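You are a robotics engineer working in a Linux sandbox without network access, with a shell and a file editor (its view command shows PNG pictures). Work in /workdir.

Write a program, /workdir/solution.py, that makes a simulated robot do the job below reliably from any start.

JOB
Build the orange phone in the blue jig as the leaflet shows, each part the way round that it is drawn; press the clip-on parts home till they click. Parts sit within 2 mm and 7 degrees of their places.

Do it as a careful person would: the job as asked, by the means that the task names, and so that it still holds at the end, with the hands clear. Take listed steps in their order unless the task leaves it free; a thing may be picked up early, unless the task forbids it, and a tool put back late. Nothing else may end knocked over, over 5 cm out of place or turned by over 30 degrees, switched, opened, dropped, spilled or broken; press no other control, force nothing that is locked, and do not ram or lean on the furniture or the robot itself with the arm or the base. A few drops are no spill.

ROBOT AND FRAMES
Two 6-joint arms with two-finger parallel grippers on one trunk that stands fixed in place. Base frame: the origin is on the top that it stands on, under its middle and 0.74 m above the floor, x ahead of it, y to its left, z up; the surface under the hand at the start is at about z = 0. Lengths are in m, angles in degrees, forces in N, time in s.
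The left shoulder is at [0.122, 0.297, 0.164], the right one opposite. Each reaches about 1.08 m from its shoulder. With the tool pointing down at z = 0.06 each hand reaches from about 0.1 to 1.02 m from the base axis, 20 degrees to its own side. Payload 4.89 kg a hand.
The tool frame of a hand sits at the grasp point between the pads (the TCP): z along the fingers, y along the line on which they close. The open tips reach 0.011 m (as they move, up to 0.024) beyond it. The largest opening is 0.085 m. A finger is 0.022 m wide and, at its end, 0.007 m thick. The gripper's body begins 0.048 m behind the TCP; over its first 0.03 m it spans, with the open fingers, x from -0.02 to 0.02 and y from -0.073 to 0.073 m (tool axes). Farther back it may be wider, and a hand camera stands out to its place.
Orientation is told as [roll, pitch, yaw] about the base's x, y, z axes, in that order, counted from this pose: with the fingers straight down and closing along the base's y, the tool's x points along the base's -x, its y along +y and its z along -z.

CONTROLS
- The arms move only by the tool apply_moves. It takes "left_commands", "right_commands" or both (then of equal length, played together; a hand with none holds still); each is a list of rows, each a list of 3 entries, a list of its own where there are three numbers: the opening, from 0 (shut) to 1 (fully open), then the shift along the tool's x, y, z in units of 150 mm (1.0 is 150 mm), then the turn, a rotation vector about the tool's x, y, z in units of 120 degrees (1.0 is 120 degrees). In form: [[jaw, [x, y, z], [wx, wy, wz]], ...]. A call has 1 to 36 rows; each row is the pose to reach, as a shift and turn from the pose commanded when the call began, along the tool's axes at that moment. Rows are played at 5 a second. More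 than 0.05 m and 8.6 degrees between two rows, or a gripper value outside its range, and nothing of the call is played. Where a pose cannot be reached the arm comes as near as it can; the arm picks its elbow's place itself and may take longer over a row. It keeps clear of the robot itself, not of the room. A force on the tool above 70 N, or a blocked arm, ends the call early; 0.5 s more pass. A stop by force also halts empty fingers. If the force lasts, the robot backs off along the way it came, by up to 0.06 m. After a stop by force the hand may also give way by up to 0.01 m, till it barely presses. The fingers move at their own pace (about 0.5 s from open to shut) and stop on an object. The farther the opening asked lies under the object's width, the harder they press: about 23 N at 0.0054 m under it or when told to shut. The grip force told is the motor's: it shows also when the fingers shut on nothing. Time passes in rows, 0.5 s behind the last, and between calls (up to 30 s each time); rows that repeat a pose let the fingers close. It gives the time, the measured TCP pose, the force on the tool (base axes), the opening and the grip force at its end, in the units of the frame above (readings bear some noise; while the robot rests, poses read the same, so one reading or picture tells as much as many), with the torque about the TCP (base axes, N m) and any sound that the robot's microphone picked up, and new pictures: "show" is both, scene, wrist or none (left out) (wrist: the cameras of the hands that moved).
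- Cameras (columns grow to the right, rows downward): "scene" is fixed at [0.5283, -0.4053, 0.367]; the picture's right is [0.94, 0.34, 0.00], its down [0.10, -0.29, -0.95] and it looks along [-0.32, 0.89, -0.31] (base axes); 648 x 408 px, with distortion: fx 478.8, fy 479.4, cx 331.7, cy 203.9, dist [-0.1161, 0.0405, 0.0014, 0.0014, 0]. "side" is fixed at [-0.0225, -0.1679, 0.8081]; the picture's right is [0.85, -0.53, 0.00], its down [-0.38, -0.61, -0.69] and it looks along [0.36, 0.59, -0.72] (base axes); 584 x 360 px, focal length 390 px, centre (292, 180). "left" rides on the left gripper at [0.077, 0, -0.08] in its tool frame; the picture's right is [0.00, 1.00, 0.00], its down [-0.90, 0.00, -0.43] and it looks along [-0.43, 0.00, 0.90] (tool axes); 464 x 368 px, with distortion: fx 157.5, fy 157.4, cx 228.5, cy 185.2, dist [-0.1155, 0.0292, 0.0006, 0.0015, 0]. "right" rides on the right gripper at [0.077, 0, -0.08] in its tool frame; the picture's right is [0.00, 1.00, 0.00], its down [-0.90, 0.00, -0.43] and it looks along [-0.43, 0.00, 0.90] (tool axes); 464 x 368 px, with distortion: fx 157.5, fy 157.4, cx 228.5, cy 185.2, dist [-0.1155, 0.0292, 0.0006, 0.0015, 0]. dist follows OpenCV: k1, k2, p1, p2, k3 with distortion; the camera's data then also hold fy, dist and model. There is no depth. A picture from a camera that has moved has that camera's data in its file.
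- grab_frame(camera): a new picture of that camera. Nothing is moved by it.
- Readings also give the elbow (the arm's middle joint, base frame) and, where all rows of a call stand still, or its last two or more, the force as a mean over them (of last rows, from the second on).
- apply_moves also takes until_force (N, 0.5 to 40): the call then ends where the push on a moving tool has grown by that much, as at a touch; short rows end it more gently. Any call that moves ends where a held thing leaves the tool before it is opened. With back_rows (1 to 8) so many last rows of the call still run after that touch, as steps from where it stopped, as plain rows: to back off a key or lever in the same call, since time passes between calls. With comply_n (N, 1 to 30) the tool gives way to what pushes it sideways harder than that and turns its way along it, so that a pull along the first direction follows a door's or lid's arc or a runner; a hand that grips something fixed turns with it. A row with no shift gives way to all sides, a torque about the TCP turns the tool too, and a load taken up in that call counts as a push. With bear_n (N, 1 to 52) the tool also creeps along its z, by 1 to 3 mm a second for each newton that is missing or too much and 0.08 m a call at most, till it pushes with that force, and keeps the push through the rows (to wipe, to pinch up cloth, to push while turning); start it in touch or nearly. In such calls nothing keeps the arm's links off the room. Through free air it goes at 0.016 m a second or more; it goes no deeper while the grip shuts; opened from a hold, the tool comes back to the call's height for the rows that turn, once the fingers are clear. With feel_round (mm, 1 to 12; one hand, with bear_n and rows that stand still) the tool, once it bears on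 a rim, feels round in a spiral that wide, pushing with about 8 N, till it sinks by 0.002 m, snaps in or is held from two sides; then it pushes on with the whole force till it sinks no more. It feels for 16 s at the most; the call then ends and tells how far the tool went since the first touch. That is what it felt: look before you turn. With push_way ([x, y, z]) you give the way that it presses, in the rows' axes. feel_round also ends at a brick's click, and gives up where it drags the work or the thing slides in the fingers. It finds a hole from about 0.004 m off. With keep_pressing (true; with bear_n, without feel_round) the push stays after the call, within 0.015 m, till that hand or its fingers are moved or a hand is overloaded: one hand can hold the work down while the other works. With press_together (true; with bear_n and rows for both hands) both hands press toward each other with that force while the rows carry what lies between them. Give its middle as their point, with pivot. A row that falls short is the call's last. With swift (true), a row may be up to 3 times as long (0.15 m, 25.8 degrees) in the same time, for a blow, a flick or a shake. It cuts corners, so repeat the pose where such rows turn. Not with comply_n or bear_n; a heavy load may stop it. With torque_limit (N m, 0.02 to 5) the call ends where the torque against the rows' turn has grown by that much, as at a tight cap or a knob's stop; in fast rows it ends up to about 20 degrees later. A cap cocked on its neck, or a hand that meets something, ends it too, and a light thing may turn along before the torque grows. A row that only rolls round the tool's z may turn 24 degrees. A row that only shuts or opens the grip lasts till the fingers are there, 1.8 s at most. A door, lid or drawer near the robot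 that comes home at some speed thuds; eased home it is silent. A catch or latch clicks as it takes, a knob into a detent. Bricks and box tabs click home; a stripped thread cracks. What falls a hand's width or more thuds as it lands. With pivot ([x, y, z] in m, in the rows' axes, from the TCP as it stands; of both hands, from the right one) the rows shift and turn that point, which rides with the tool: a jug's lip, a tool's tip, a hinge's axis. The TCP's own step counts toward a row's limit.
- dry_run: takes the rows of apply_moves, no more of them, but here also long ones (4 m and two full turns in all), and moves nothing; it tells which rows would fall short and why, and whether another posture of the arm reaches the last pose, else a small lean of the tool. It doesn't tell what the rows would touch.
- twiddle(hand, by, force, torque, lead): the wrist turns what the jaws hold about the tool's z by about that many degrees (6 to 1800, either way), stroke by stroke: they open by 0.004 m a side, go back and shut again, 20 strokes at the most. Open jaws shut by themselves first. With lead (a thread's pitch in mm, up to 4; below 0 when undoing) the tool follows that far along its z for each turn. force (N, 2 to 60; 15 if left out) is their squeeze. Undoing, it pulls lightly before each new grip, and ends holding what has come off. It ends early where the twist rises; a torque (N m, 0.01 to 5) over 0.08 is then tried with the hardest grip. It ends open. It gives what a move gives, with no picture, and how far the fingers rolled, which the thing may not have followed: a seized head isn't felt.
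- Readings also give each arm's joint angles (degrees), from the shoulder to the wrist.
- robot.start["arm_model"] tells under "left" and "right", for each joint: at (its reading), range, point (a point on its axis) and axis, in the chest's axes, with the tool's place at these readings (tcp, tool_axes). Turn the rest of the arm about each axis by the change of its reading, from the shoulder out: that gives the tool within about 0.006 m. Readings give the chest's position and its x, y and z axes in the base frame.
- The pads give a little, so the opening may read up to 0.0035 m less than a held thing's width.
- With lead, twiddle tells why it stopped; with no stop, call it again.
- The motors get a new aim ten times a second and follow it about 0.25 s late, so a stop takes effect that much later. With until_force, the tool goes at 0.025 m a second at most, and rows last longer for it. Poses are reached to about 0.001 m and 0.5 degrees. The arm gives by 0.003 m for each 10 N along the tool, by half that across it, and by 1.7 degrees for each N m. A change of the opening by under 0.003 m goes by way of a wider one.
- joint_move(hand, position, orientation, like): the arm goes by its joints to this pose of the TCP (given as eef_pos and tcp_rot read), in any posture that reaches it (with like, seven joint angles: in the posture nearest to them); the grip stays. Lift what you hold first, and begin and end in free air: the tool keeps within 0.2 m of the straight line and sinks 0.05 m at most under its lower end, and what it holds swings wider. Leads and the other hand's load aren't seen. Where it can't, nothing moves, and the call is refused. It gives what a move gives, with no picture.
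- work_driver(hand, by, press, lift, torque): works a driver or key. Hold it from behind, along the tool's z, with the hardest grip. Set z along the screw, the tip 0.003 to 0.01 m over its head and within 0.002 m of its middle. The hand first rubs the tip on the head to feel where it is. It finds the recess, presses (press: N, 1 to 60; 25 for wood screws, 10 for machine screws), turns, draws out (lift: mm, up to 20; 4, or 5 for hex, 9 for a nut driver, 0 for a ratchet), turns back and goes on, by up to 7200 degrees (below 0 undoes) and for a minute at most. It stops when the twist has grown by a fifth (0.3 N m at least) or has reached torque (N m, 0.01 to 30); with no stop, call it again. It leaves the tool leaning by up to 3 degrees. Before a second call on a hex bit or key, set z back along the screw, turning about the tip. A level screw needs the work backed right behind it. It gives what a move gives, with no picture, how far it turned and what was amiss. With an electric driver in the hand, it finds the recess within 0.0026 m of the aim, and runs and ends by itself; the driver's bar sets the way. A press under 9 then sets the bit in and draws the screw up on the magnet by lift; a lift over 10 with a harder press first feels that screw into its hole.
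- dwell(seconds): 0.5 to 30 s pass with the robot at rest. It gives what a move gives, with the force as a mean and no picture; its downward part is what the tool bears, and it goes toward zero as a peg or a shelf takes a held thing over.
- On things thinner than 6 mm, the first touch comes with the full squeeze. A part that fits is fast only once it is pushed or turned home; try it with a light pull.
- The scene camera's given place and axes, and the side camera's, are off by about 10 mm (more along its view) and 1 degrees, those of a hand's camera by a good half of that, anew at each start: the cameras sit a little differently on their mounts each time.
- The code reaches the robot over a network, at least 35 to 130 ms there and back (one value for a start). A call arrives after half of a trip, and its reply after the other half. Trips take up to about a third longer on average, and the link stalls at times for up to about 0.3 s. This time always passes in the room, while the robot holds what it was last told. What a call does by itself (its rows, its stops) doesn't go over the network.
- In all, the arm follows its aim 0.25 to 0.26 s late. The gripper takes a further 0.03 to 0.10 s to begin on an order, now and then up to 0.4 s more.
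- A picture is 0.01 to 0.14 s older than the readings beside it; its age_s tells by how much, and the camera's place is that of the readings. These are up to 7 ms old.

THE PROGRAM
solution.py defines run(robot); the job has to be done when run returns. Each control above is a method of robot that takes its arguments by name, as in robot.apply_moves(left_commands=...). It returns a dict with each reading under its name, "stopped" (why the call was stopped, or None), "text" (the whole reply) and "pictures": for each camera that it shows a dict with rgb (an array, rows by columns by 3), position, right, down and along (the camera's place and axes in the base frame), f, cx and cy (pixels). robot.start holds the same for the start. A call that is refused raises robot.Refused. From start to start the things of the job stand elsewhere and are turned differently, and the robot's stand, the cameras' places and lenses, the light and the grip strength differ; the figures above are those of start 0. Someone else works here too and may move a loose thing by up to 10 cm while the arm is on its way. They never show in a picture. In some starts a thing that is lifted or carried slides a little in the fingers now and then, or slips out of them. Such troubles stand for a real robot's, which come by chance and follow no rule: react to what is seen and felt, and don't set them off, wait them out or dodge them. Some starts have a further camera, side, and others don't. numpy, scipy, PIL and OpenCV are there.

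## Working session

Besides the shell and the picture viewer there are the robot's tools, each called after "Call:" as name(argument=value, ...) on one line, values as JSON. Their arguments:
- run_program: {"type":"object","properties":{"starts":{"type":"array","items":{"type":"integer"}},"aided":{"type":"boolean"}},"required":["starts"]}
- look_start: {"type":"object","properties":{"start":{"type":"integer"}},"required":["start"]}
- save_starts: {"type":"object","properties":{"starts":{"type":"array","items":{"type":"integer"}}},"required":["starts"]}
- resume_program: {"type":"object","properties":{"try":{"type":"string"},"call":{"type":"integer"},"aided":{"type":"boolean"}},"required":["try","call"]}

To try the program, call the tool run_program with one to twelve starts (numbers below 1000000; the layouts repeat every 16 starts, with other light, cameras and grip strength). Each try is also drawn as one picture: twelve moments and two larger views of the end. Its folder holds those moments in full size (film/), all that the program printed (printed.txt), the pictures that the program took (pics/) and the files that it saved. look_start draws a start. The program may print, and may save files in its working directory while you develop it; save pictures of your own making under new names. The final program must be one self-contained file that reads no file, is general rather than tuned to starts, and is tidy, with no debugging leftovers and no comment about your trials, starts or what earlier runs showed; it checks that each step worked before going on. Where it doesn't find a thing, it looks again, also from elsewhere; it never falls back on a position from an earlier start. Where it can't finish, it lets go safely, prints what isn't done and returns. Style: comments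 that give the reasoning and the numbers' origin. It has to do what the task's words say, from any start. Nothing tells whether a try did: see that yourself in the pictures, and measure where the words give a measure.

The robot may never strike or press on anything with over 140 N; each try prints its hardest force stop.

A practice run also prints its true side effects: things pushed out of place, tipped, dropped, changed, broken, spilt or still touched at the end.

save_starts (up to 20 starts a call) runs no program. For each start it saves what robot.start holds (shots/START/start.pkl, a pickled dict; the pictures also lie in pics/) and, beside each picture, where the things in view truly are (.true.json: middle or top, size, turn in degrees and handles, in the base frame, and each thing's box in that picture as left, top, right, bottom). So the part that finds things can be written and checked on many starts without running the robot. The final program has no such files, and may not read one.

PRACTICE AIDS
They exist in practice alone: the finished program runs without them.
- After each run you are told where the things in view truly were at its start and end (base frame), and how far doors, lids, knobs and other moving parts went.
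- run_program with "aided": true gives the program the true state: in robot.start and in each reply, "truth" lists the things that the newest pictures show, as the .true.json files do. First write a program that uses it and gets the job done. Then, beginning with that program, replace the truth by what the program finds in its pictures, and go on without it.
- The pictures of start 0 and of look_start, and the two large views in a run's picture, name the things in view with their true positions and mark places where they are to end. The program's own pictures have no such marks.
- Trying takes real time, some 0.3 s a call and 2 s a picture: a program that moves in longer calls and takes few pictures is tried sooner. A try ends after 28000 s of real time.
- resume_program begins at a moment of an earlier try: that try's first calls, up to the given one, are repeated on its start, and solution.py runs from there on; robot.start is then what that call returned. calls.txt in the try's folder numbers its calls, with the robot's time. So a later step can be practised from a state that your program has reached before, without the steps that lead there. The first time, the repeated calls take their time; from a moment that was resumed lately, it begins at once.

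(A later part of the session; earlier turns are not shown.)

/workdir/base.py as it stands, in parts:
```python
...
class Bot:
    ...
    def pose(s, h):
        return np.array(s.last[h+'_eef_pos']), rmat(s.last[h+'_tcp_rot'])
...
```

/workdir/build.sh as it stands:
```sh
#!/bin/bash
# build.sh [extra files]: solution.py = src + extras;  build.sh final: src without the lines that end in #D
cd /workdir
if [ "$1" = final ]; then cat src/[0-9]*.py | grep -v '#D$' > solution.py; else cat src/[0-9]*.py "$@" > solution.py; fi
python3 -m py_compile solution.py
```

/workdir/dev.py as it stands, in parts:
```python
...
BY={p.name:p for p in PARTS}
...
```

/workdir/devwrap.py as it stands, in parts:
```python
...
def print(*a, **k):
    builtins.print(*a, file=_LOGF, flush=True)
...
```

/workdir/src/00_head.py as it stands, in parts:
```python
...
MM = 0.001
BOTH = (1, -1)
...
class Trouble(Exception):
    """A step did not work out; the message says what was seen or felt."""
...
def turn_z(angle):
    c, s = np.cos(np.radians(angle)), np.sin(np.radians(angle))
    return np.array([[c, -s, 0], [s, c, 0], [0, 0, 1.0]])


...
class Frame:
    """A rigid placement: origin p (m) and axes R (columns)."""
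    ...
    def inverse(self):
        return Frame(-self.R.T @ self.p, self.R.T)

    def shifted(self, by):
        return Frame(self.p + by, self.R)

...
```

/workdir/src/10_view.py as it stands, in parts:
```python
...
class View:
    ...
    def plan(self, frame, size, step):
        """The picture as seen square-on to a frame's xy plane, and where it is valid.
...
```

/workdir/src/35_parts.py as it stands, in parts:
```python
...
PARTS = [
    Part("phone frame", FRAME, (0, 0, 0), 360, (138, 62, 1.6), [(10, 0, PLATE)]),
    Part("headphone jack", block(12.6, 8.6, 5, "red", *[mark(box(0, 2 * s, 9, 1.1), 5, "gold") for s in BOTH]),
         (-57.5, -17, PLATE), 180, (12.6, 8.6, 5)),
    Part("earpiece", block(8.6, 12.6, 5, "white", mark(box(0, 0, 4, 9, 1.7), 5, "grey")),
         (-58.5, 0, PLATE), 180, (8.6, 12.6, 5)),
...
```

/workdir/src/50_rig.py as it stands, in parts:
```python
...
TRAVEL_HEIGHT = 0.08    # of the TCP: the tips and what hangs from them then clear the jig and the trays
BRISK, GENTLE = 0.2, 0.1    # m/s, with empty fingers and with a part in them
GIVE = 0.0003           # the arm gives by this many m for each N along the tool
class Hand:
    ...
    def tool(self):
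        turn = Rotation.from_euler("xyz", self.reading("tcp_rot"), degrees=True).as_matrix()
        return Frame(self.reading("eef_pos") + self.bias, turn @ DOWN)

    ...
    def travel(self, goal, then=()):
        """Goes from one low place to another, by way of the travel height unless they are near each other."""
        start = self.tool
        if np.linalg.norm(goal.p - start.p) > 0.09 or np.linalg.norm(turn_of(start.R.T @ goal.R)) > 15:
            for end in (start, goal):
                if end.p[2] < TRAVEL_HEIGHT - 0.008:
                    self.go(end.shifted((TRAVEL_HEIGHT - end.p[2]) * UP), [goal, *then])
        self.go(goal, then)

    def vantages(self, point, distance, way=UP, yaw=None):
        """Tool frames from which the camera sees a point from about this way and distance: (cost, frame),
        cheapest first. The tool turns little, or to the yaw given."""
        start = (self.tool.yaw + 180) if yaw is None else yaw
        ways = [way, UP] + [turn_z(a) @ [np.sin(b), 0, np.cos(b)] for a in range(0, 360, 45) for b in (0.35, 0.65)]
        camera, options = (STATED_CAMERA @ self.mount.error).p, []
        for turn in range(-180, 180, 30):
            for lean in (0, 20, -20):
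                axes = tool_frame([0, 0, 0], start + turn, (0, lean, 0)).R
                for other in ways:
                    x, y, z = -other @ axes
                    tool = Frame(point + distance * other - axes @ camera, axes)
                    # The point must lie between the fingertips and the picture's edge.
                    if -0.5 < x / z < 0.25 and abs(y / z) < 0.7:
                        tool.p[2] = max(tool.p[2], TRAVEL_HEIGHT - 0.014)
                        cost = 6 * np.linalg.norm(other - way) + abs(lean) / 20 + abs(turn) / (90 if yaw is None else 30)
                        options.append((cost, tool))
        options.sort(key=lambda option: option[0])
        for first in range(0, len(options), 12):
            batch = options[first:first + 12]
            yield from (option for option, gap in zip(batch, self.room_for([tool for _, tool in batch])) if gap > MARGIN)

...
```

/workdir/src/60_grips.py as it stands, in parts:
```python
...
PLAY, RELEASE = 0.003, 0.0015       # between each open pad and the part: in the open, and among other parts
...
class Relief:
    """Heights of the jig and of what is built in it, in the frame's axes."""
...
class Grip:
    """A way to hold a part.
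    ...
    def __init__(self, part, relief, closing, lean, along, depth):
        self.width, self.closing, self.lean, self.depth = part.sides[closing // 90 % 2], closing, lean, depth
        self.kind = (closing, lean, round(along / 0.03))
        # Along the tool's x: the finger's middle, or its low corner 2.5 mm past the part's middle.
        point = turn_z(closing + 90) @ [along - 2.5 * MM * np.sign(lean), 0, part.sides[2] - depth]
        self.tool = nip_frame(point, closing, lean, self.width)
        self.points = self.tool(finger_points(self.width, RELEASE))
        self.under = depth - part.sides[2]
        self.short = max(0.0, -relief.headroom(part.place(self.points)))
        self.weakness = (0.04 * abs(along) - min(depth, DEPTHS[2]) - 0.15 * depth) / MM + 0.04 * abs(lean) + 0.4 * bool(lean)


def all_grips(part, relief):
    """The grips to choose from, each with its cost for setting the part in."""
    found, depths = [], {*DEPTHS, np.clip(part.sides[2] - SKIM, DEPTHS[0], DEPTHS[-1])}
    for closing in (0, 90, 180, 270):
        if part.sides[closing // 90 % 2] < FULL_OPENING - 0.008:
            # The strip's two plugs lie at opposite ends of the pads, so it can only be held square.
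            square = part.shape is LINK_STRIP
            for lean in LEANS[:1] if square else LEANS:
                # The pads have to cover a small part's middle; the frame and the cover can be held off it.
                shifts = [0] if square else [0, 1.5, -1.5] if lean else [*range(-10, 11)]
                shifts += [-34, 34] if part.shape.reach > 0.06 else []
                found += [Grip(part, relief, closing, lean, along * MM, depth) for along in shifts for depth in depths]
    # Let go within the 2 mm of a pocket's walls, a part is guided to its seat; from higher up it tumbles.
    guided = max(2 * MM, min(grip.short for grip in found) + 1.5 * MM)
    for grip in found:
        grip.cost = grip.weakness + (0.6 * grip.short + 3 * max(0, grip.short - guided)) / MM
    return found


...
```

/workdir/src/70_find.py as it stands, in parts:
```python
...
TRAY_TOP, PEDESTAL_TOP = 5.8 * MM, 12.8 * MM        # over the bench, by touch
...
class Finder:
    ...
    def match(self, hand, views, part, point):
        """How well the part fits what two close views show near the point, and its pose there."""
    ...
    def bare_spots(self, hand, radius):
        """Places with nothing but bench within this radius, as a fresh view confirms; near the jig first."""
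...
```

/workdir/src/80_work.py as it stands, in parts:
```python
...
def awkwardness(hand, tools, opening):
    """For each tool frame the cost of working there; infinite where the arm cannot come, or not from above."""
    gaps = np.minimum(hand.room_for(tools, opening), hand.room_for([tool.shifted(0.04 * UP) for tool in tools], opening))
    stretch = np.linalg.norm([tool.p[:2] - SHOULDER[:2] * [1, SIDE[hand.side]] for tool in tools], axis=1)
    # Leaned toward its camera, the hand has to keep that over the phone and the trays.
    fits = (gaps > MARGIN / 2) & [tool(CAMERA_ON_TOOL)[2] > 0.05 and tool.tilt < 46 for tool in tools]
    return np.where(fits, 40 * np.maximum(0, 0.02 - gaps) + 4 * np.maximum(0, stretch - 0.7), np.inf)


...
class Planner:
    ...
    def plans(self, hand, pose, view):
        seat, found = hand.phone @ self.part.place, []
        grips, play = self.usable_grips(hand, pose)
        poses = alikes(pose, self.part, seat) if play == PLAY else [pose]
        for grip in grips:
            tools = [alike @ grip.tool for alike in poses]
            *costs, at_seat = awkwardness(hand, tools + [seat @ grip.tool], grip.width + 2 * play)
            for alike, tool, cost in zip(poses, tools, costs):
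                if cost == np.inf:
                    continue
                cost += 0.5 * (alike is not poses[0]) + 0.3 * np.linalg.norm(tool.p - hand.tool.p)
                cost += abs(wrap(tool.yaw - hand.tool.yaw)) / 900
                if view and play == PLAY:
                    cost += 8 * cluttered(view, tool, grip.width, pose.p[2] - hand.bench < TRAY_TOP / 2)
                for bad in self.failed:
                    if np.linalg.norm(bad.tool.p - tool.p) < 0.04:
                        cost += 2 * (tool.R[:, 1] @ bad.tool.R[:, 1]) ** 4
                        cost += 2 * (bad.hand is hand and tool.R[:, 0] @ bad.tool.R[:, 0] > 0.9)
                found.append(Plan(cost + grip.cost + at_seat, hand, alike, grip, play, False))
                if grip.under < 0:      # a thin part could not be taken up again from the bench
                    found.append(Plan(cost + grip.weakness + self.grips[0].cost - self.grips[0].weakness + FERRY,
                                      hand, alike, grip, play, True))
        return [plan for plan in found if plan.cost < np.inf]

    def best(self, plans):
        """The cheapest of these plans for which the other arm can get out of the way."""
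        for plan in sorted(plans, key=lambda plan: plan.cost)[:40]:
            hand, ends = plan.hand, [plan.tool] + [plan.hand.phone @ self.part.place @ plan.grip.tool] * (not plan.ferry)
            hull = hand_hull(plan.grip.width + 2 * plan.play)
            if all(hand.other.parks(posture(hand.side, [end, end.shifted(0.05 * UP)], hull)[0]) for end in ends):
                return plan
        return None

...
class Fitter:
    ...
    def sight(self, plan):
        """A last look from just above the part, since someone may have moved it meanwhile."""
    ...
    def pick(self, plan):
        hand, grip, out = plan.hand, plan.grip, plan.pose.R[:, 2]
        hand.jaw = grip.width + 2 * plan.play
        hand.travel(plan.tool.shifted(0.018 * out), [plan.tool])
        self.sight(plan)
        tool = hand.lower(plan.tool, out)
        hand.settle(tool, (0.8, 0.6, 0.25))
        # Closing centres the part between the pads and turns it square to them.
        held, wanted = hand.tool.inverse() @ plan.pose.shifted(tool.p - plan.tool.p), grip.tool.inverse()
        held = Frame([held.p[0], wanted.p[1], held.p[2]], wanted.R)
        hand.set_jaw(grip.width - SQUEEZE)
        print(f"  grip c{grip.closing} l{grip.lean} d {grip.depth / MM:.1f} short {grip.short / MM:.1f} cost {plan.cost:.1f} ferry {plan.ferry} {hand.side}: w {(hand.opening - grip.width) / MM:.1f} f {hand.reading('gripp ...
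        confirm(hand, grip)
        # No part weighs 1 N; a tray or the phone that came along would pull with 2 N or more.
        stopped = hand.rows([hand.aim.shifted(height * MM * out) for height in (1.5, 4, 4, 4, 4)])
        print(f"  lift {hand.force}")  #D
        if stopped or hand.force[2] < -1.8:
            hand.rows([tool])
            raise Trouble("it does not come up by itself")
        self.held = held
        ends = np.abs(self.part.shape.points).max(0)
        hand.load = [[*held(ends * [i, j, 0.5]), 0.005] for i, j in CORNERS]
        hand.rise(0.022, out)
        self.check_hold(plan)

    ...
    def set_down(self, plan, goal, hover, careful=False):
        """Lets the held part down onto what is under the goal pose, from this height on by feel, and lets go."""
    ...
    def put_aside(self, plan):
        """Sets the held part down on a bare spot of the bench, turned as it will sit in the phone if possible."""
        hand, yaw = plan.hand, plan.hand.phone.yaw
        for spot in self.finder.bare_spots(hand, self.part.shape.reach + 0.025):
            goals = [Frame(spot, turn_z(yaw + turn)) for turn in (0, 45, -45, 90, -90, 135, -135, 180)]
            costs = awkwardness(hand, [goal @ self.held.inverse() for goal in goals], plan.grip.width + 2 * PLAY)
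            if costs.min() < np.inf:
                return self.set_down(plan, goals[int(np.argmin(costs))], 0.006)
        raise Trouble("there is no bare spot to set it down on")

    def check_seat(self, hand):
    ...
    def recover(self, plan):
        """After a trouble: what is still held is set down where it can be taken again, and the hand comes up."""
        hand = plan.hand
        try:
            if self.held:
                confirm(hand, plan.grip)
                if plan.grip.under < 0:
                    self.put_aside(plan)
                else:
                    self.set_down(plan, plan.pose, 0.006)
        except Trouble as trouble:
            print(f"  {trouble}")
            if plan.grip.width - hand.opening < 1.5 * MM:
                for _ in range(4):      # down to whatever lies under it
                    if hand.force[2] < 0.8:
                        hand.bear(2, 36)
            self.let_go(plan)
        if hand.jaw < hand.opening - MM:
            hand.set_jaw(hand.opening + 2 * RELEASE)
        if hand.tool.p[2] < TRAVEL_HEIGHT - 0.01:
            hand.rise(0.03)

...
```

```bash
cd /workdir && cat e_dry.py; ls runs | tail -8; for d in runs/029*; do echo $d; head -c 2500 $d/printed.txt; done; cat fake.py; cat devwrap.py
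```

```text
import re
def run(robot):
    rig = Rig(robot); finder = Finder(rig); L, R = rig.hands['left'], rig.hands['right']
    rig.room.solids.pop('leaflet')
    def dry(hand, tools):
        back = hand.aim.inverse()
        rows = [[hand.jaw / FULL_OPENING, np.round(s.p / 0.15, 7).tolist(), np.round(turn_of(s.R) / 120, 7).tolist()] for s in [back @ t for t in tools]]
        return robot.dry_run(**{hand.side + '_commands': rows})['text']
    L.jaw = 0; R.jaw = 0.08
    target = tool_frame([0.215, 0.458, 0.03], 90)
    park = L.parks(posture('right', [target, target.shifted(0.05 * UP)], R.hull)[0])
    print('park', park[0].p, posture('left', [park[0]])[2])
    L.go([p for p in park if p.p[0] < 0.35 and p.p[2] > 0.4][0]); print(L.tool.p, L.reading('joint angles'))
    for closing in (90, 270):
        R.go(tool_frame([0.27, 0.36, 0.12], closing - 180))
        for name, c, yaw, alongs in (('phone frame', (0.213, 0.458), -90, (-53, -39, -20, 0, 20, 39, 53)), ('main board', (0.204, 0.462), -98, (-10, 0, 10))):
            part = [p for p in PARTS if p.name == name][0]; relief = Relief(PARTS[:PARTS.index(part)])
            pose = Frame([*c, PEDESTAL_TOP], turn_z(yaw))
            for lean in (0, 12, 22, 32, 42, -12):
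                line = f'{name} c{closing} l{lean * (1 if closing == 90 else -1)}:'
                for along in alongs:
                    sign = 1 if closing == 90 else -1
                    g = Grip(part, relief, closing, sign * lean, sign * along * MM, 3.6 * MM); T = pose @ g.tool
                    away = T.R[:, 1] * np.sign(T.R[0, 1])
                    text = dry(R, [T.shifted(away * k * MM) for k in range(24, -12, -1)])
                    m = re.search(r'fall short: row ([\d, ]+) \(row (\d+): ([^;]*); short by ([\d.]+) m', text)
                    k = 25 - int(m.group(2)) + 1 if m else -12
                    b, slack, _, _ = posture('right', [T.shifted(away * k * MM)], R.hull)
                    line += f" | {along}: {k} {m.group(3)[-4:] if m else ''} ({(ball_gap(b[:, 3:], L.balls[BASE])[0] - SHY) * 1e3:.0f},{ball_gap(np.delete(b, np.r_[BASE, RECKONED], 1), MAST_BALLS)[0] * 1e3:.0f},{slack[0]:.0f})"
                print(line)
027_start21
027_start23
027_start26
027_start29
027_start30
027_start31
028_start5
029_start5
runs/029_start5
from dev import *
class Fake:
    class Refused(Exception): pass
    def __init__(s,start): s.start=start; s.st=dict(start); s.calls=0; s.nrows=0
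    def apply_moves(s,**kw):
        s.st=dict(s.st); s.calls+=1
        for side in SIDE:
            rows=kw.get(side+'_commands')
            if rows:
                s.nrows+=len(rows)
                T=Frame(s.st[side+'_eef_pos'],Rotation.from_euler('xyz',s.st[side+'_tcp_rot'],degrees=True).as_matrix()@DOWN)
                last=Frame()
                for j,p,w in rows:
                    F=Frame(np.array(p)*.15,turn_by(np.array(w)*120)); d=last.inverse()@F; last=F
                    assert np.linalg.norm(d.p)<=0.05 and np.linalg.norm(turn_of(d.R))<=8.6
                T=T@F; s.st[side+'_eef_pos']=T.p; s.st[side+'_tcp_rot']=Rotation.from_matrix(T.R@DOWN).as_euler('xyz',degrees=True); s.st[side+'_gripper_width']=j*0.085
        s.st['stopped']=None; s.st['text']=''
        return s.st

import pickle, time, sys, builtins, traceback
np.set_printoptions(suppress=True, linewidth=200, precision=2)
TAG, CALLS, RESUME = ['survey'], [0], None
_LOGF = open('log.txt', 'a')
def print(*a, **k):
    builtins.print(*a, file=_LOGF, flush=True)
def say(*a):
    builtins.print(*a); print(*a)
_take_in = Hand.take_in
def _logged(self, picture):
    f = sys._getframe(1); names = []
    while f and len(names) < 5: names.append(f.f_code.co_name); f = f.f_back
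    pic = dict(picture); pic['rgb'] = cv2.imencode('.png', np.asarray(picture['rgb'], np.uint8))[1]
    entry = dict(tag=TAG[0], by=names, side=self.side, opening=self.opening, pic=pic, mount=(self.mount.error.p, self.mount.error.R), time=self.rig.reply['time_s'])
    with open('views.pkl', 'ab') as fh: pickle.dump(entry, fh)
    return _take_in(self, picture)
Hand.take_in = _logged
class Counting:
    def __init__(self, robot): self._r = robot; self.start = robot.start; self.Refused = robot.Refused
    def __getattr__(self, name):
        def call(**kw):
            CALLS[0] += 1
            r = getattr(self._r, name)(**kw)
            with open('replies.pkl', 'ab') as fh: pickle.dump((CALLS[0], TAG[0], kw, {k: v for k, v in r.items() if k not in ('pictures', 'text')}), fh)
            odd = [l for l in r['text'].splitlines() if not l.startswith(('time_s', 'left_', 'right_', 'chest', 'head pan', 'stops so far', 'hardest press', 'heard: snap')) and 'joints allow' not in l and 'as much as was asked' not in l]
            if odd: print('   >>', CALLS[0], ' / '.join(odd)[:300])
            return r
        return call
_rig_init = Rig.__init__
Rig.__init__ = lambda self, robot: _rig_init(self, Counting(robot))
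def checkpoint(name, finder, built):
    rig = finder.rig
    st = dict(calls=CALLS[0], built=[p.name for p in built], room=rig.room.solids, jig=(finder.jig.p, finder.jig.R),
              leads={p.name: l for p, l in finder.leads.items()}, walls=(finder.side_wall, finder.back_wall, finder.leaflet.p, finder.leaflet.R),
              hands={s: dict(mount=(h.mount.error.p, h.mount.error.R), bench=h.bench, phone=(h.phone.p, h.phone.R), bias=h.bias, jaw=h.jaw, aim=(h.aim.p, h.aim.R)) for s, h in rig.hands.items() if h.phone})
    try: allst = pickle.load(open('ck.pkl', 'rb'))
    except FileNotFoundError: allst = {}
    allst[name] = st; pickle.dump(allst, open('ck.pkl', 'wb')); print(f'== {name}: call {CALLS[0]} t {rig.reply["time_s"]:.0f} cpu {time.process_time():.0f}')
def restore(robot, run, name):
    st = pickle.load(open(f'/workdir/runs/{run}/ck.pkl', 'rb'))[name]; CALLS[0] = st['calls']
    rig = Rig(robot); finder = Finder.__new__(Finder); finder.rig = rig; finder.jig = Frame(*st['jig']); rig.room.solids = st['room']
    finder.side_wall, finder.back_wall = st['walls'][:2]; finder.leaflet = Frame(*st['walls'][2:]); finder.overview = []; finder.known = {}
    for s, d in st['hands'].items():
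        h = rig.hands[s]; h.mount.error = Frame(*d['mount']); h.mount.known = True; h.bench = d['bench']; h.phone = Frame(*d['phone']); h.bias = d['bias']; h.jaw = d['jaw']; h.aim = Frame(*d['aim'])
    with open(f'/workdir/runs/{run}/views.pkl', 'rb') as fh:
        for _ in range(16):
            e = pickle.load(fh); pic = dict(e['pic']); pic['rgb'] = cv2.imdecode(pic['rgb'], 1)
            finder.overview.append(View(pic, rig.hands[e['side']].mount, e['side'], e['opening']))
    built = [p for p in PARTS if p.name in st['built']]
    finder.wanted = [p for p in PARTS if p not in built]; finder.leads = {p: st['leads'][p.name] for p in finder.wanted}
    return finder, built
def true_thing(rig, name):
    tr = rig.reply.get('truth') or []; tr = tr.get('things', tr) if isinstance(tr, dict) else tr
    t = [t for t in tr if t['name'].endswith(name.replace('camera cover', 'bezel'))]
    return t[0] if t else None
_hold, _seat, _fit_in = Fitter.check_hold, Fitter.check_seat, Fitter.fit_in
def _hold2(self, plan):
    hand, held = plan.hand, self.held
    try: return _hold(self, plan)
    finally:
        t = true_thing(self.rig, self.part.name)
        if t: print('      T in hand', ((hand.tool @ held).inverse()(t['centre']) * 1e3).round(1), f"yaw {wrap(t['yaw'] - (hand.tool @ held).yaw, self.part.symmetry or 1):.0f} tilt {t.get('tilt')}")
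def _seat2(self, hand):
    try: return _seat(self, hand)
    finally:
        t = true_thing(self.rig, self.part.name); f = true_thing(self.rig, 'phone frame')
        if t and f:
            F = Frame(f['centre'], turn_z(f['yaw']))
            print('      T placed', ((F.inverse()(t['centre']) - self.part.place.p) * 1e3).round(1), f"yaw {wrap(t['yaw'] - f['yaw']):.0f} tilt {t.get('tilt')}")
def _fit_in2(self):
    if not self.built and not RESUME: checkpoint('jig', self.finder, [])
    TAG[0] = self.part.name
    ok = _fit_in(self)
    checkpoint(self.part.name, self.finder, self.built + [self.part] * ok)
    return ok
Fitter.check_hold, Fitter.check_seat, Fitter.fit_in = _hold2, _seat2, _fit_in2
_run = run
def run(robot):
    try:
        if RESUME:
            finder, built = restore(robot, *RESUME)
            for part in list(finder.wanted):
                if not Fitter(finder, part, built).fit_in(): break
                built.append(finder.wanted.pop(0))
            withdraw(finder.rig); print('Not done:', [p.name for p in finder.wanted])
        else: _run(robot)
    except Exception: say(traceback.format_exc()[-900:])
    lines = open('log.txt').read().splitlines(); names = tuple('  ' + p.name + ':' for p in PARTS)
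    odd = [l[:150] for l in lines if l.startswith(names + ('stopping',)) or 'leant' in l or 'to be found' in l]
    builtins.print('\n'.join(odd[:8] + lines[-1:]))
```

```bash
cd /workdir && cat runs/029_start5/log.txt | cut -c1-260; ls runs/028_start5; head -c 1500 runs/028_start5/log.txt; cat v/q8.py
```

```text
park [0.05 0.16 0.45] [-60.]
[0.05 0.16 0.45] [60.5, -32.9, 0.0, 97.0, 64.0, 90.2, -36.2]
phone frame c90 l0: | -53: 18 body (7,26,15) | -39: 20 body (8,21,15) | -20: 20 body (10,15,14) | 0: 16 body (10,7,14) | 20: 1 body (4,-6,5) | 39: 25 der) (35,-6,-12) | 53: 25 der) (42,-8,-12)
phone frame c90 l12: | -53: 17 body (8,39,16) | -39: 20 body (9,34,15) | -20: 20 body (9,29,15) | 0: 17 body (9,21,14) | 20: 5 body (4,10,13) | 39: -12  (-1,-2,12) | 53: -12  (8,-8,11)
phone frame c90 l22: | -53: 13 body (8,48,15) | -39: 18 body (9,46,15) | -20: 20 body (9,40,15) | 0: 19 body (8,33,14) | 20: 13 body (7,24,14) | 39: -5 body (-3,12,12) | 53: -12  (-1,4,11)
phone frame c90 l32: | -53: 4 body (5,53,14) | -39: 15 body (10,53,15) | -20: 19 body (10,48,14) | 0: 20 body (9,42,14) | 20: 18 body (9,36,13) | 39: 9 body (5,26,12) | 53: -7 body (-4,15,11)
phone frame c90 l42: | -53: -3 body (4,56,13) | -39: 8 body (10,56,13) | -20: 18 body (12,54,13) | 0: 20 body (11,49,13) | 20: 19 body (10,43,12) | 39: 16 body (9,36,11) | 53: 10 body (8,30,11)
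phone frame c90 l-12: | -53: 19 body (8,12,13) | -39: 20 body (9,7,9) | -20: 25 der) (16,-2,-12) | 0: 25 der) (22,-5,-12) | 20: 25 der) (30,-8,-12) | 39: 25 der) (40,-11,-12) | 53: 25 der) (48,-13,-12)
main board c90 l0: | -10: 25 body (8,10,6) | 0: 20 body (9,5,5) | 10: 5 body (2,-4,4)
main board c90 l12: | -10: 25 body (5,20,6) | 0: 25 body (9,18,6) | 10: 13 body (3,10,5)
main board c90 l22: | -10: 25 body (1,29,6) | 0: 25 body (3,27,6) | 10: 25 body (7,25,6)
main board c90 l32: | -10: 25 body (-1,36,6) | 0: 25 body (0,33,6) | 10: 25 body (3,30,5)
main board c90 l42: | -10: 25 body (-1,39,5) | 0: 25 body (-0,37,5) | 10: 25 body (1,35,5)
main board c90 l-12: | -10: 25 der) (13,-5,-12) | 0: 25 der) (18,-6,-12) | 10: 25 der) (23,-7,-12)
phone frame c270 l0: | -53: 19 body (8,26,38) | -39: 20 body (8,21,33) | -20: 20 body (10,15,26) | 0: 16 body (10,7,17) | 20: 0 body (4,-7,5) | 39: 25 der) (35,-6,-12) | 53: 25 der) (42,-8,-12)
phone frame c270 l-12: | -53: 17 body (8,39,52) | -39: 20 body (9,34,48) | -20: 20 body (9,29,43) | 0: 17 body (9,21,36) | 20: 5 body (4,10,30) | 39: -12  (-1,-2,23) | 53: -12  (8,-8,16)
phone frame c270 l-22: | -53: 13 body (8,48,63) | -39: 18 body (9,46,59) | -20: 20 body (9,40,54) | 0: 19 body (8,33,49) | 20: 14 body (8,25,44) | 39: -5 body (-3,12,39) | 53: -12  (-1,4,34)
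phone frame c270 l-32: | -53: 4 body (5,53,71) | -39: 15 body (10,53,67) | -20: 20 body (11,49,63) | 0: 20 body (9,42,58) | 20: 18 body (9,36,53) | 39: 9 body (5,26,49) | 53: -6 body (-3,16,46)
phone frame c270 l-42: | -53: -3 body (4,56,69) | -39: 9 body (10,57,73) | -20: 18 body (12,54,69) | 0: 20 body (11,49,65) | 20: 19 body (10,43,60) | 39: 17 body (10,36,56) | 53: 10 body (8,30,52)
phone frame c270 l12: | -53: 19 body (8,12,18) | -39: 20 body (9,7,9) | -20: 25 der) (16,-2,-12) | 0: 25 der) (22,-5,-12) | 20: 25 der) (30,-8,-12) | 39: 25 der) (40,-11,-12) | 53: 25 der) (48,-13,-12)
main board c270 l0: | -10: 25 body (8,10,22) | 0: 20 body (9,5,17) | 10: 5 body (2,-4,11)
main board c270 l-12: | -10: 25 body (5,20,40) | 0: 25 body (9,18,37) | 10: 13 body (3,10,33)
main board c270 l-22: | -10: 25 body (1,29,52) | 0: 25 body (3,27,50) | 10: 25 body (7,25,47)
main board c270 l-32: | -10: 25 body (-1,36,61) | 0: 25 body (0,33,59) | 10: 25 body (3,30,56)
main board c270 l-42: | -10: 25 body (-1,39,68) | 0: 25 body (-0,37,66) | 10: 25 body (1,35,63)
main board c270 l12: | -10: 25 der) (13,-5,-12) | 0: 25 der) (18,-6,-12) | 10: 25 der) (23,-7,-12)
calls.txt
dry.pkl
film
film.png
log.txt
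pics
printed.txt
replies.pkl
solution.py
views.pkl
right hand would fall short: row 5, 6, 7, 8, 9, 10, 11, 12, 13, 14, 15, 16, 17, 18, 19, 20, 21, 22, 23, 24, 25, 26, 27, 28, 29, 30, 31, 32, 33, 34, 35, 36 (row 5: the arm would meet the other arm; short by 0.005 m and 0.0 degrees; no clear posture reaches the last pose from here)
right hand would fall short: row 9, 10, 11, 12, 13, 14, 15, 16, 17, 18, 19, 20, 21, 22, 23, 24, 25, 26, 27, 28, 29, 30, 31, 32, 33, 34, 35, 36 (row 9: the arm would meet the other arm; short by 0.006 m and 0.0 degrees; no clear posture reaches the last pose from here)
import sys; sys.path.insert(0,'/workdir')
argv=sys.argv; sys.argv=argv[:1]
exec(open('/workdir/v/reach.py').read())
def why(hand,tool,opening):
    balls,slack,hd,roll=posture(hand.side,[tool],hand_hull(opening)); room=hand.rig.room
    moving=np.delete(balls,np.r_[BASE,RECKONED],1)
    d=dict(slack=slack[0]/1000,mast=ball_gap(moving,MAST_BALLS)[0],own=ball_gap(balls[:,HAND],balls[:,TRUNK])[0]-SHY,other=ball_gap(balls[:,3:],hand.other.balls[BASE])[0]-SHY)
    for n,(nn,o) in room.solids.items(): d[n]=((moving[...,:3]@nn.T-o).max(-1)-moving[...,3]).min()
    return ' '.join(f'{k} {v*1e3:.0f}' for k,v in d.items() if v<0.012)
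for s,name in ((5,'phone frame'),(4,'phone frame'),(13,'main board')):
    rig,f=setup(s); part=BY[name]; c,yaw=L[s][name]; print('=====',s,name,c,yaw)
    P=Planner(f,part,PARTS[:PARTS.index(part)]); pose=Frame([*c[:2],PEDESTAL_TOP],turn_z(yaw))
    for h in P.hands:
        rows=[]
        for g in sorted(P.usable_grips(h,pose)[0],key=lambda g:g.kind):
            T=pose@g.tool; gap=h.room_for([T,T.shifted(0.04*UP)],g.width+2*PLAY); S=h.phone@part.place@g.tool
            if gap.min()>-0.012: print(h.side,g.kind,f'cost {g.cost:.1f} short {g.short/MM:.1f}',(gap*1e3).round(0),why(h,T,g.width+2*PLAY),'| seat',why(h,S,g.width+2*PLAY),'| cam',round(T(CAMERA_ON_TOOL)[2],3),'parks',len(h.other.parks(posture(h.side,[T],hand_hull(g.width))[0])))
```

```bash
cd /workdir && python3 - <<'EOF'
import re
def sub(path, old, new):
    s=open(path).read(); assert s.count(old)==1,(path,old,s.count(old)); open(path,'w').write(s.replace(old,new))
W='src/80_work.py'
sub(W,'''        hand.jaw = grip.width + 2 * plan.play
        hand.travel(plan.tool.shifted(0.018 * out), [plan.tool])
        self.sight(plan)
''','''        hand.jaw = min(hand.jaw, grip.width + 2 * plan.play)     # the fingers open only where they have room
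        hand.travel(plan.tool.shifted(0.018 * out), [plan.tool])
        hand.jaw = grip.width + 2 * plan.play
        self.sight(plan)
''')
sub(W,'''    return np.where(fits, 40 * np.maximum(0, 0.02 - gaps) + 4 * np.maximum(0, stretch - 0.7), np.inf)
''','''    # Within the last 0.012 m the robot's own model of its body may be stricter than this one.
    tight = 40 * np.maximum(0, 0.02 - gaps) + 250 * np.maximum(0, 0.012 - gaps)
    return np.where(fits, tight + 4 * np.maximum(0, stretch - 0.7), np.inf)
''')
sub(W,'''                if grip.under < 0:      # a thin part could not be taken up again from the bench
''','''                if grip.under < 0 or play == PLAY:
''')
sub(W,'''    def best(self, plans):
''','''    def prospect(self, pose):
        """What it would cost to bring the part straight to its seat from this pose."""
        return min((plan.cost for hand in self.hands for plan in self.plans(hand, pose, None) if not plan.ferry), default=99)

    def best(self, plans):
''')
sub(W,'''        """Sets the held part down on a bare spot of the bench, turned as it will sit in the phone if possible."""
        hand, yaw = plan.hand, plan.hand.phone.yaw
        for spot in self.finder.bare_spots(hand, self.part.shape.reach + 0.025):
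            goals = [Frame(spot, turn_z(yaw + turn)) for turn in (0, 45, -45, 90, -90, 135, -135, 180)]
            costs = awkwardness(hand, [goal @ self.held.inverse() for goal in goals], plan.grip.width + 2 * PLAY)
            if costs.min() < np.inf:
                return self.set_down(plan, goals[int(np.argmin(costs))], 0.006)
        raise Trouble("there is no bare spot to set it down on")
''','''        """Sets the held part down where it can be taken again, turned to suit the next grip."""
        hand = plan.hand
        if plan.grip.under < 0:
            choices = ([Frame(spot, turn_z(hand.phone.yaw + turn)) for turn in range(0, 360, 45)]
                       for spot in self.finder.bare_spots(hand, self.part.shape.reach + 0.025))
        else:
            # From the bench a thin part could not be taken up again, so it goes back where it was.
            # Turned by 20 degrees, it still overhangs its pedestal where the pads take it.
            choices = [[plan.pose @ Frame(R=turn_z(turn)) for turn in ((20, -20) if plan.ferry else (0,))]]
        for goals in choices:
            costs = awkwardness(hand, [goal @ self.held.inverse() for goal in goals], plan.grip.width + 2 * RELEASE)
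            costs = [cost + self.planner.prospect(goal) if cost < np.inf else cost for cost, goal in zip(costs, goals)]
            if min(costs) < np.inf:
                return self.set_down(plan, goals[int(np.argmin(costs))], 0.006)
        raise Trouble("there is no spot to set it down on")
''')
sub(W,'''                if plan.grip.under < 0:
                    self.put_aside(plan)
                else:
                    self.set_down(plan, plan.pose, 0.006)
''','''                self.put_aside(plan)
''')
R='src/50_rig.py'
sub(R,"if end.p[2] < TRAVEL_HEIGHT - 0.008:","if end.p[2] < TRAVEL_HEIGHT - LEEWAY - MM:")
sub(R,"tool.p[2] = max(tool.p[2], TRAVEL_HEIGHT - 0.014)","tool.p[2] = max(tool.p[2], TRAVEL_HEIGHT - LEEWAY * (not self.load))")
sub(R,"BRISK, GENTLE","LEEWAY = 0.014          # empty fingers may be that much lower\nBRISK, GENTLE")
G='src/60_grips.py'
sub(G,"round(along / 0.03))","round(along / 0.011))")
sub(G,"shifts += [-34, 34] if part.shape.reach > 0.06 else []","shifts += [-39, -25, 25, 39] if part.shape.reach > 0.06 else []     # the jig's stops begin beyond")
EOF
./build.sh; cat lib.py | head -20; (python3 v/reach.py 4 5 13 15 3 12 0 1 > v/r1.txt 2>&1 &  python3 v/reach.py 2 6 7 8 9 10 11 14 > v/r2.txt 2>&1; wait); cat v/r1.txt v/r2.txt
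```

```text
import glob
for _f in sorted(glob.glob('/workdir/src/[0-9]*.py')): exec(compile(open(_f).read(),_f,'exec'))
import pickle,json,sys,time
np.set_printoptions(suppress=True,linewidth=200,precision=4)
 4 phone frame        [0.217 0.455] right c270 l-12 d6.0 short 0.0 extra 5.4  
 4 port board         [0.309 0.281] left  c180 l12 d3.6 short 0.9 extra 0.2  
 4 large bracket      [0.062 0.267] right c90 l-12 d6.0 short 0.0 extra 1.3  
-- 4 17s
5 phone frame NO PLAN [0.213 0.458 0.017]
 5 port board         [0.308 0.286] left  c180 l12 d3.6 short 0.9 extra 0.2  
-- 5 8s
13 phone frame        [0.225 0.588] left  c270 l12 d6.0 short 0.0 extra 1.1  
13 loudspeaker        [ 0.12  -0.064] left  c270 l-12 d3.6 short 0.8 extra 1.3  
13 main board         [0.204 0.462] left  c0 l-32 d2.4 short 5.8 extra 7.3 FERRY 
13 port board         [0.291 0.402] left  c0 l-12 d3.6 short 0.9 extra 0.0  
13 main camera        [ 0.108 -0.003] right c0 l42 d3.6 short 2.0 extra 4.3  
13 square shield      [0.169 0.008] right c270 l0 d3.3 short 1.2 extra 1.7  
-- 13 12s
15 loudspeaker        [ 0.208 -0.394] right c180 l32 d3.6 short 1.0 extra 2.1  
15 port board         [0.35  0.083] left  c0 l-12 d3.6 short 0.9 extra 0.1  
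15 main camera        [ 0.183 -0.338] left  c0 l-22 d3.6 short 2.3 extra 1.8  
-- 15 8s
 3 port board         [0.308 0.121] right c0 l12 d3.6 short 0.9 extra 0.1  
-- 3 12s
12 loudspeaker        [ 0.261 -0.329] left  c90 l0 d3.6 short 0.6 extra 0.5   TROUBLE no clear way for the left arm to [ 0.314 -0.385  0.068]
12 port board         [0.308 0.147] right c180 l-12 d3.6 short 0.9 extra 0.1  
-- 12 12s
 0 port board         [0.295 0.663] left  c0 l-12 d3.6 short 0.9 extra 0.1  
 0 main camera        [0.18  0.276] left  c0 l-12 d3.6 short 2.2 extra 1.2  
 0 card reader        [0.614 0.176] right c180 l-22 d3.2 short 1.6 extra 5.5  
-- 0 8s
 1 port board         [0.365 0.234] left  c180 l-12 d3.6 short 0.9 extra 0.2  
-- 1 8s
 2 headphone jack     [ 0.121 -0.313] left  c90 l-32 d3.6 short 1.0 extra 2.3  
 2 port board         [0.286 0.069] right c180 l-12 d3.6 short 0.9 extra 0.1  
-- 2 11s
 6 phone frame        [0.216 0.386] right c90 l0 d6.0 short 0.0 extra 2.3  
 6 port board         [0.314 0.216] right c180 l12 d3.6 short 0.9 extra 0.1  
-- 6 13s
 7 headphone jack     [0.161 0.022] left  c0 l-12 d3.6 short 1.1 extra 1.4  
 7 main board         [0.215 0.549] left  c90 l-32 d3.6 short 1.2 extra 2.0  
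 7 port board         [0.319 0.533] left  c180 l12 d3.6 short 0.9 extra 0.2  
 7 card reader        [0.144 0.292] right c180 l-32 d3.2 short 1.6 extra 2.7  
-- 7 8s
 8 port board         [0.345 0.118] right c0 l12 d3.6 short 0.9 extra 0.1  
-- 8 9s
 9 port board         [0.282 0.143] right c180 l-12 d3.6 short 0.9 extra 0.2  
-- 9 9s
10 port board         [0.363 0.209] left  c0 l-12 d3.6 short 0.9 extra 0.1  
-- 10 8s
11 headphone jack     [ 0.188 -0.374] right c0 l-32 d3.6 short 1.0 extra 2.3  
11 port board         [0.334 0.139] right c180 l12 d3.6 short 0.9 extra 0.1  
-- 11 9s
14 main board         [0.137 0.588] left  c90 l-22 d3.6 short 1.1 extra 1.6  
14 port board         [0.235 0.55 ] left  c180 l12 d3.6 short 0.9 extra 0.2  
14 card reader        [0.251 0.531] left  c180 l12 d3.2 short 1.4 extra 1.0  
-- 14 9s
```

```bash
cd /workdir && python3 v/q8.py 2>&1 | grep -v "^left" | cut -c1-200 | head -90
```

```text
===== 5 phone frame [0.213 0.458 0.017] -90.0
right (90, -12, -4) cost 2.7 short 2.5 [-11.  -7.] slack 12 mast -2 other -11 | seat  | cam 0.094 parks 49
right (90, 0, -4) cost -2.9 short 0.0 [-11.  -8.] other -11 | seat  | cam 0.107 parks 44
right (90, 0, -2) cost -3.5 short 0.0 [-10.  -8.] mast 10 other -10 | seat  | cam 0.107 parks 44
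right (90, 0, -1) cost -4.3 short 0.0 [-6. -4.] mast 3 other -6 | seat  | cam 0.107 parks 48
right (90, 0, 0) cost -4.5 short 0.0 [-5. -2.] mast 1 other -5 | seat  | cam 0.107 parks 48
right (90, 0, 1) cost -4.3 short 0.0 [-2. -1.] mast -2 other -2 | seat  | cam 0.107 parks 48
right (90, 12, -4) cost -2.1 short 0.0 [-11.  -8.] other -11 | seat  | cam 0.123 parks 41
right (90, 12, -2) cost -2.6 short 0.0 [-11.  -8.] other -11 | seat  | cam 0.123 parks 42
right (90, 12, 0) cost -3.6 short 0.0 [-7. -4.] other -7 | seat  | cam 0.123 parks 43
right (90, 12, 2) cost -2.6 short 0.0 [2. 5.] mast 6 other 2 | seat  | cam 0.123 parks 46
right (90, 12, 4) cost 2.7 short 2.5 [3. 3.] mast 3 other 9 | seat  | cam 0.126 parks 45
right (90, 22, -4) cost -1.7 short 0.0 [-8. -6.] other -8 | seat  | cam 0.133 parks 39
right (90, 22, -2) cost -2.2 short 0.0 [-10.  -8.] other -10 | seat  | cam 0.133 parks 39
right (90, 22, 0) cost -3.2 short 0.0 [-10.  -8.] other -10 | seat  | cam 0.133 parks 38
right (90, 22, 2) cost -2.2 short 0.0 [-4. -2.] other -4 | seat  | cam 0.133 parks 38
right (90, 22, 4) cost -0.8 short 0.8 [2. 4.] other 2 | seat  | cam 0.135 parks 38
right (90, 32, -4) cost -1.3 short 0.0 [-3. -3.] other -3 | seat  | cam 0.138 parks 47
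right (90, 32, -2) cost -1.8 short 0.0 [-7. -7.] other -7 | seat  | cam 0.138 parks 40
right (90, 32, 0) cost -2.8 short 0.0 [-10. -10.] other -10 | seat  | cam 0.138 parks 40
right (90, 32, 2) cost -1.8 short 0.0 [-7. -7.] other -7 | seat  | cam 0.138 parks 40
right (90, 32, 4) cost -1.3 short 0.0 [-3. -3.] slack 12 other -3 | seat  | cam 0.138 parks 40
right (90, 42, -4) cost -0.9 short 0.0 [3. 1.] other 3 | seat  | cam 0.14 parks 50
right (90, 42, -2) cost -1.4 short 0.0 [-2. -5.] slack 12 other -2 | seat  | cam 0.14 parks 50
right (90, 42, 0) cost -2.4 short 0.0 [ -8. -10.] slack 11 other -8 | seat  | cam 0.14 parks 51
right (90, 42, 2) cost -1.4 short 0.0 [ -8. -10.] slack 11 other -8 | seat  | cam 0.14 parks 41
right (90, 42, 4) cost -0.9 short 0.0 [-5. -8.] slack 10 other -5 | seat  | cam 0.14 parks 41
right (270, -42, -4) cost -0.9 short 0.0 [-5. -8.] other -5 | seat  | cam 0.037 parks 41
right (270, -42, -2) cost -1.4 short 0.0 [ -8. -10.] other -8 | seat  | cam 0.037 parks 41
right (270, -42, 0) cost -2.4 short 0.0 [ -8. -10.] other -8 | seat  | cam 0.037 parks 51
right (270, -42, 2) cost -1.4 short 0.0 [-2. -5.] other -2 | seat  | cam 0.037 parks 50
right (270, -42, 4) cost -0.9 short 0.0 [3. 1.] other 3 | seat  | cam 0.037 parks 50
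right (270, -32, -4) cost -1.3 short 0.0 [-3. -3.] other -3 | seat  | cam 0.057 parks 40
right (270, -32, -2) cost -1.8 short 0.0 [-7. -7.] other -7 | seat  | cam 0.057 parks 40
right (270, -32, 0) cost -2.8 short 0.0 [-10. -10.] other -10 | seat  | cam 0.057 parks 40
right (270, -32, 2) cost -1.8 short 0.0 [-7. -7.] other -7 | seat  | cam 0.057 parks 40
right (270, -32, 4) cost -1.3 short 0.0 [-3. -3.] other -3 | seat  | cam 0.057 parks 47
right (270, -22, -4) cost -0.8 short 0.8 [2. 4.] other 2 | seat  | cam 0.077 parks 38
right (270, -22, -2) cost -2.2 short 0.0 [-4. -2.] other -4 | seat  | cam 0.075 parks 38
right (270, -22, 0) cost -3.2 short 0.0 [-10.  -8.] other -10 | seat  | cam 0.075 parks 38
right (270, -22, 2) cost -2.2 short 0.0 [-10.  -8.] other -10 | seat  | cam 0.075 parks 39
right (270, -22, 4) cost -1.7 short 0.0 [-8. -6.] other -8 | seat  | cam 0.075 parks 39
right (270, -12, -4) cost 2.7 short 2.5 [3. 3.] mast 3 other 9 | seat  | cam 0.094 parks 45
right (270, -12, -2) cost -2.6 short 0.0 [2. 5.] mast 6 other 2 | seat  | cam 0.091 parks 46
right (270, -12, 0) cost -3.6 short 0.0 [-7. -4.] other -7 | seat  | cam 0.091 parks 43
right (270, -12, 2) cost -2.6 short 0.0 [-11.  -8.] other -11 | seat  | cam 0.091 parks 42
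right (270, -12, 4) cost -2.1 short 0.0 [-11.  -8.] other -11 | seat  | cam 0.091 parks 41
right (270, 0, -1) cost -4.3 short 0.0 [-2. -1.] mast -2 other -2 | seat  | cam 0.107 parks 48
right (270, 0, 0) cost -4.5 short 0.0 [-5. -2.] mast 1 other -5 | seat  | cam 0.107 parks 48
right (270, 0, 1) cost -4.3 short 0.0 [-6. -4.] mast 3 other -6 | seat  | cam 0.107 parks 48
right (270, 0, 2) cost -3.5 short 0.0 [-10.  -8.] mast 10 other -10 | seat  | cam 0.107 parks 44
right (270, 0, 4) cost -2.9 short 0.0 [-11.  -8.] other -11 | seat  | cam 0.107 parks 44
right (270, 12, 4) cost 2.7 short 2.5 [-11.  -7.] slack 12 mast -2 other -11 | seat  | cam 0.126 parks 48
===== 4 phone frame [0.217 0.455 0.017] -91.0
right (90, -12, -4) cost 2.7 short 2.5 [-8. -4.] slack 11 mast 1 other -8 | seat  | cam 0.094 parks 49
right (90, 0, -4) cost -2.9 short 0.0 [-8. -5.] other -8 | seat  | cam 0.107 parks 45
right (90, 0, -2) cost -3.5 short 0.0 [-7. -4.] mast 12 other -7 | seat  | cam 0.107 parks 44
right (90, 0, -1) cost -4.3 short 0.0 [-3. -1.] slack 12 mast 5 other -3 | seat  | cam 0.107 parks 48
right (90, 0, 0) cost -4.5 short 0.0 [-1.  1.] slack 12 mast 4 other -1 | seat  | cam 0.107 parks 48
right (90, 0, 1) cost -4.3 short 0.0 [1. 3.] slack 12 mast 1 other 1 | seat  | cam 0.107 parks 48
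right (90, 12, -4) cost -2.1 short 0.0 [-7. -4.] other -7 | seat  | cam 0.123 parks 42
right (90, 12, -2) cost -2.6 short 0.0 [-8. -5.] other -8 | seat  | cam 0.123 parks 43
right (90, 12, 0) cost -3.6 short 0.0 [-4. -1.] other -4 | seat  | cam 0.123 parks 44
right (90, 12, 2) cost -2.6 short 0.0 [5. 7.] slack 12 mast 8 other 5 | seat  | cam 0.123 parks 45
right (90, 12, 4) cost 2.7 short 2.5 [5. 5.] slack 12 mast 5 other 11 | seat  | cam 0.126 parks 46
right (90, 22, -4) cost -1.7 short 0.0 [-5. -3.] other -5 | seat  | cam 0.133 parks 38
right (90, 22, -2) cost -2.2 short 0.0 [-7. -5.] other -7 | seat  | cam 0.133 parks 39
right (90, 22, 0) cost -3.2 short 0.0 [-7. -5.] other -7 | seat  | cam 0.133 parks 38
right (90, 22, 2) cost -2.2 short 0.0 [-1.  1.] slack 12 other -1 | seat  | cam 0.133 parks 38
right (90, 22, 4) cost -0.8 short 0.8 [5. 7.] slack 12 other 5 | seat  | cam 0.135 parks 38
right (90, 32, -4) cost -1.3 short 0.0 [-0.  0.] other -0 | seat  | cam 0.138 parks 47
right (90, 32, -2) cost -1.8 short 0.0 [-4. -4.] other -4 | seat  | cam 0.138 parks 40
right (90, 32, 0) cost -2.8 short 0.0 [-7. -7.] slack 12 other -7 | seat  | cam 0.138 parks 40
right (90, 32, 2) cost -1.8 short 0.0 [-4. -4.] slack 11 other -4 | seat  | cam 0.138 parks 40
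right (90, 32, 4) cost -1.3 short 0.0 [0. 0.] slack 11 other 0 | seat  | cam 0.138 parks 40
right (90, 42, -4) cost -0.9 short 0.0 [6. 4.] slack 12 other 6 | seat  | cam 0.14 parks 50
right (90, 42, -2) cost -1.4 short 0.0 [ 1. -1.] slack 11 other 1 | seat  | cam 0.14 parks 49
right (90, 42, 0) cost -2.4 short 0.0 [-5. -7.] slack 11 other -5 | seat  | cam 0.14 parks 51
right (90, 42, 2) cost -1.4 short 0.0 [-5. -7.] slack 10 other -5 | seat  | cam 0.14 parks 41
right (90, 42, 4) cost -0.9 short 0.0 [-2. -4.] slack 10 other -2 | seat  | cam 0.14 parks 41
right (270, -42, -4) cost -0.9 short 0.0 [-2. -4.] other -2 | seat  | cam 0.037 parks 41
right (270, -42, -2) cost -1.4 short 0.0 [-5. -7.] other -5 | seat  | cam 0.037 parks 41
right (270, -42, 0) cost -2.4 short 0.0 [-5. -7.] other -5 | seat  | cam 0.037 parks 51
right (270, -42, 2) cost -1.4 short 0.0 [ 1. -1.] other 1 | seat  | cam 0.037 parks 49
right (270, -42, 4) cost -0.9 short 0.0 [6. 4.] other 6 | seat  | cam 0.037 parks 50
right (270, -32, -4) cost -1.3 short 0.0 [0. 0.] other 0 | seat  | cam 0.057 parks 40
right (270, -32, -2) cost -1.8 short 0.0 [-4. -4.] other -4 | seat  | cam 0.057 parks 40
right (270, -32, 0) cost -2.8 short 0.0 [-7. -7.] other -7 | seat  | cam 0.057 parks 40
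right (270, -32, 2) cost -1.8 short 0.0 [-4. -4.] other -4 | seat  | cam 0.057 parks 40
right (270, -32, 4) cost -1.3 short 0.0 [-0.  0.] other -0 | seat  | cam 0.057 parks 47
```

```bash
cd /workdir && cat > v/q9.py <<'EOF'
import sys,re; sys.path.insert(0,'/workdir')
from dev import *
from scipy.optimize import least_squares
D=[]
for line in open('runs/029_start5/log.txt').read().splitlines()[2:]:
    m=re.match(r'(.*) c(\d+) l(-?\d+):',line)
    if not m: continue
    name,closing,lean=m.group(1),int(m.group(2)),int(m.group(3)); part=BY[name]; relief=Relief(PARTS[:PARTS.index(part)])
    c,yaw=((0.213,0.458),-90) if 'frame' in name else ((0.204,0.462),-98)
    pose=Frame([*c,PEDESTAL_TOP],turn_z(yaw)); sign=1 if closing==90 else -1
    for a,k,why in re.findall(r'\| (-?\d+): (-?\d+) (\w*)',line):
        if why=='body' and int(k)<25:
            T=pose@Grip(part,relief,closing,lean,sign*int(a)*MM,3.6*MM).tool; away=T.R[:,1]*np.sign(T.R[0,1])
            D.append((T.shifted(away*(int(k)-0.5)*MM),name,closing,lean,a,k))
print(len(D))
def res(p):
    y,z,r,bx=p; out=[]
    for T,*_ in D:
        out.append(min(np.linalg.norm(T([0,s*y,z])[:2]-[0.06+bx,0.42]) for s in BOTH)-r)
    return np.array(out)*1e3
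for fix in (1,0):
    s=least_squares(lambda p:res([*p[:3],p[3]*(1-fix)]),[0.06,-0.06,0.1,0]); print(s.x,np.std(s.fun),np.abs(s.fun).max())
print(np.round(s.fun,1))
EOF
python3 v/q9.py
```

```text
70
[ 0.0819 -0.0563  0.0913  0.    ] 1.8304478155948414 5.269439466084338
[ 0.0387 -0.0563  0.0839  0.0511] 1.4916462212485315 3.605562469144452
[-1.7 -1.1  0.9  3.6  2.3 -1.  -0.7 -0.4  1.6  0.8 -0.3 -0.3 -1.1 -0.2  0.8 -2.9 -1.8  0.9 -0.8 -0.9  0.8  0.5 -3.2  0.3  0.1  1.1 -0.8 -0.9  1.5  2.7 -1.7 -0.8  2.5 -1.  -1.2 -0.7 -1.1  0.9  3.6
  1.6 -1.  -0.7 -0.4  1.6  0.8 -0.3 -0.3 -1.1 -0.2  1.7 -2.9 -1.8  0.9  0.2 -0.9  0.8  0.5 -2.5  0.3  1.   1.1 -0.8 -0.9  2.4  2.7 -1.7 -0.8  2.5 -1.  -1.2]
```

```bash
cd /workdir && cat >> v/q9.py <<'EOF'
print('---')
def res2(p):
    x,y,z,r,x2,y2,z2=p; out=[]
    for T,*_ in D:
        P=[[a*x,s*y,z] for a in BOTH for s in BOTH]+[[a*x2,s*y2,z2] for a in BOTH for s in BOTH]
        out.append(np.linalg.norm(T(P)[:,:2]-[0.06,0.42],axis=1).min()-r)
    return np.array(out)*1e3
rng=np.random.default_rng(0); R=[]
for i in range(20):
    s=least_squares(res2,np.array([0.01,0.073,-0.04,0.1,0.01,0.07,-0.075])+rng.normal(0,0.008,7)); R.append((np.std(s.fun),s.x,s.fun))
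R.sort(key=lambda r:r[0])
for r in R[:6]: print(round(r[0],2),r[1])
print(R[0][2].round(1))
def res3(p):
    y,z,z2,r=p; return res2([0,y,z,r,0,y,z2])
s=least_squares(res3,[0.07,-0.04,-0.07,0.1]); print(s.x,np.std(s.fun))
EOF
python3 v/q9.py | sed -n '/---/,$p'
```

```text
---
1.34 [ 0.0124  0.1151 -0.058   0.0573  0.0296  0.1035 -0.0491]
1.35 [ 0.0129  0.1186 -0.06    0.0539  0.0289  0.1084 -0.049 ]
1.53 [-0.0086  0.1137 -0.0642  0.0588  0.0187  0.1104 -0.0527]
1.65 [-0.0032  0.1082 -0.0464  0.0643  0.0137  0.1071 -0.0555]
1.66 [ 0.0132  0.1064 -0.0555  0.0651  0.0036  0.1074 -0.0509]
1.66 [ 0.0134  0.1068 -0.0555  0.0647  0.0037  0.1078 -0.0514]
[-1.9  1.2  0.3  1.9  0.2 -2.   0.2  0.1  0.  -0.2 -1.4 -1.   0.7 -0.7 -0.8 -2.9 -1.1  0.3 -0.7  0.4 -0.2 -0.5 -1.5 -1.   1.3  0.9  0.1 -0.9  0.5  2.4 -0.8  0.3  4.4 -0.8  1.2 -0.9  1.2  0.3  1.9
 -0.7 -2.   0.2  0.1  0.  -0.2 -1.4 -1.   0.7 -0.7  0.1 -2.9 -1.1  0.3  0.3  0.4 -0.2 -0.5 -0.9 -1.   2.1  0.9  0.1 -0.9  1.5  2.4 -0.8  0.3  4.4 -0.8  1.2]
[ 0.0795 -0.0561 -0.0561  0.0935] 1.8442703171631163
```

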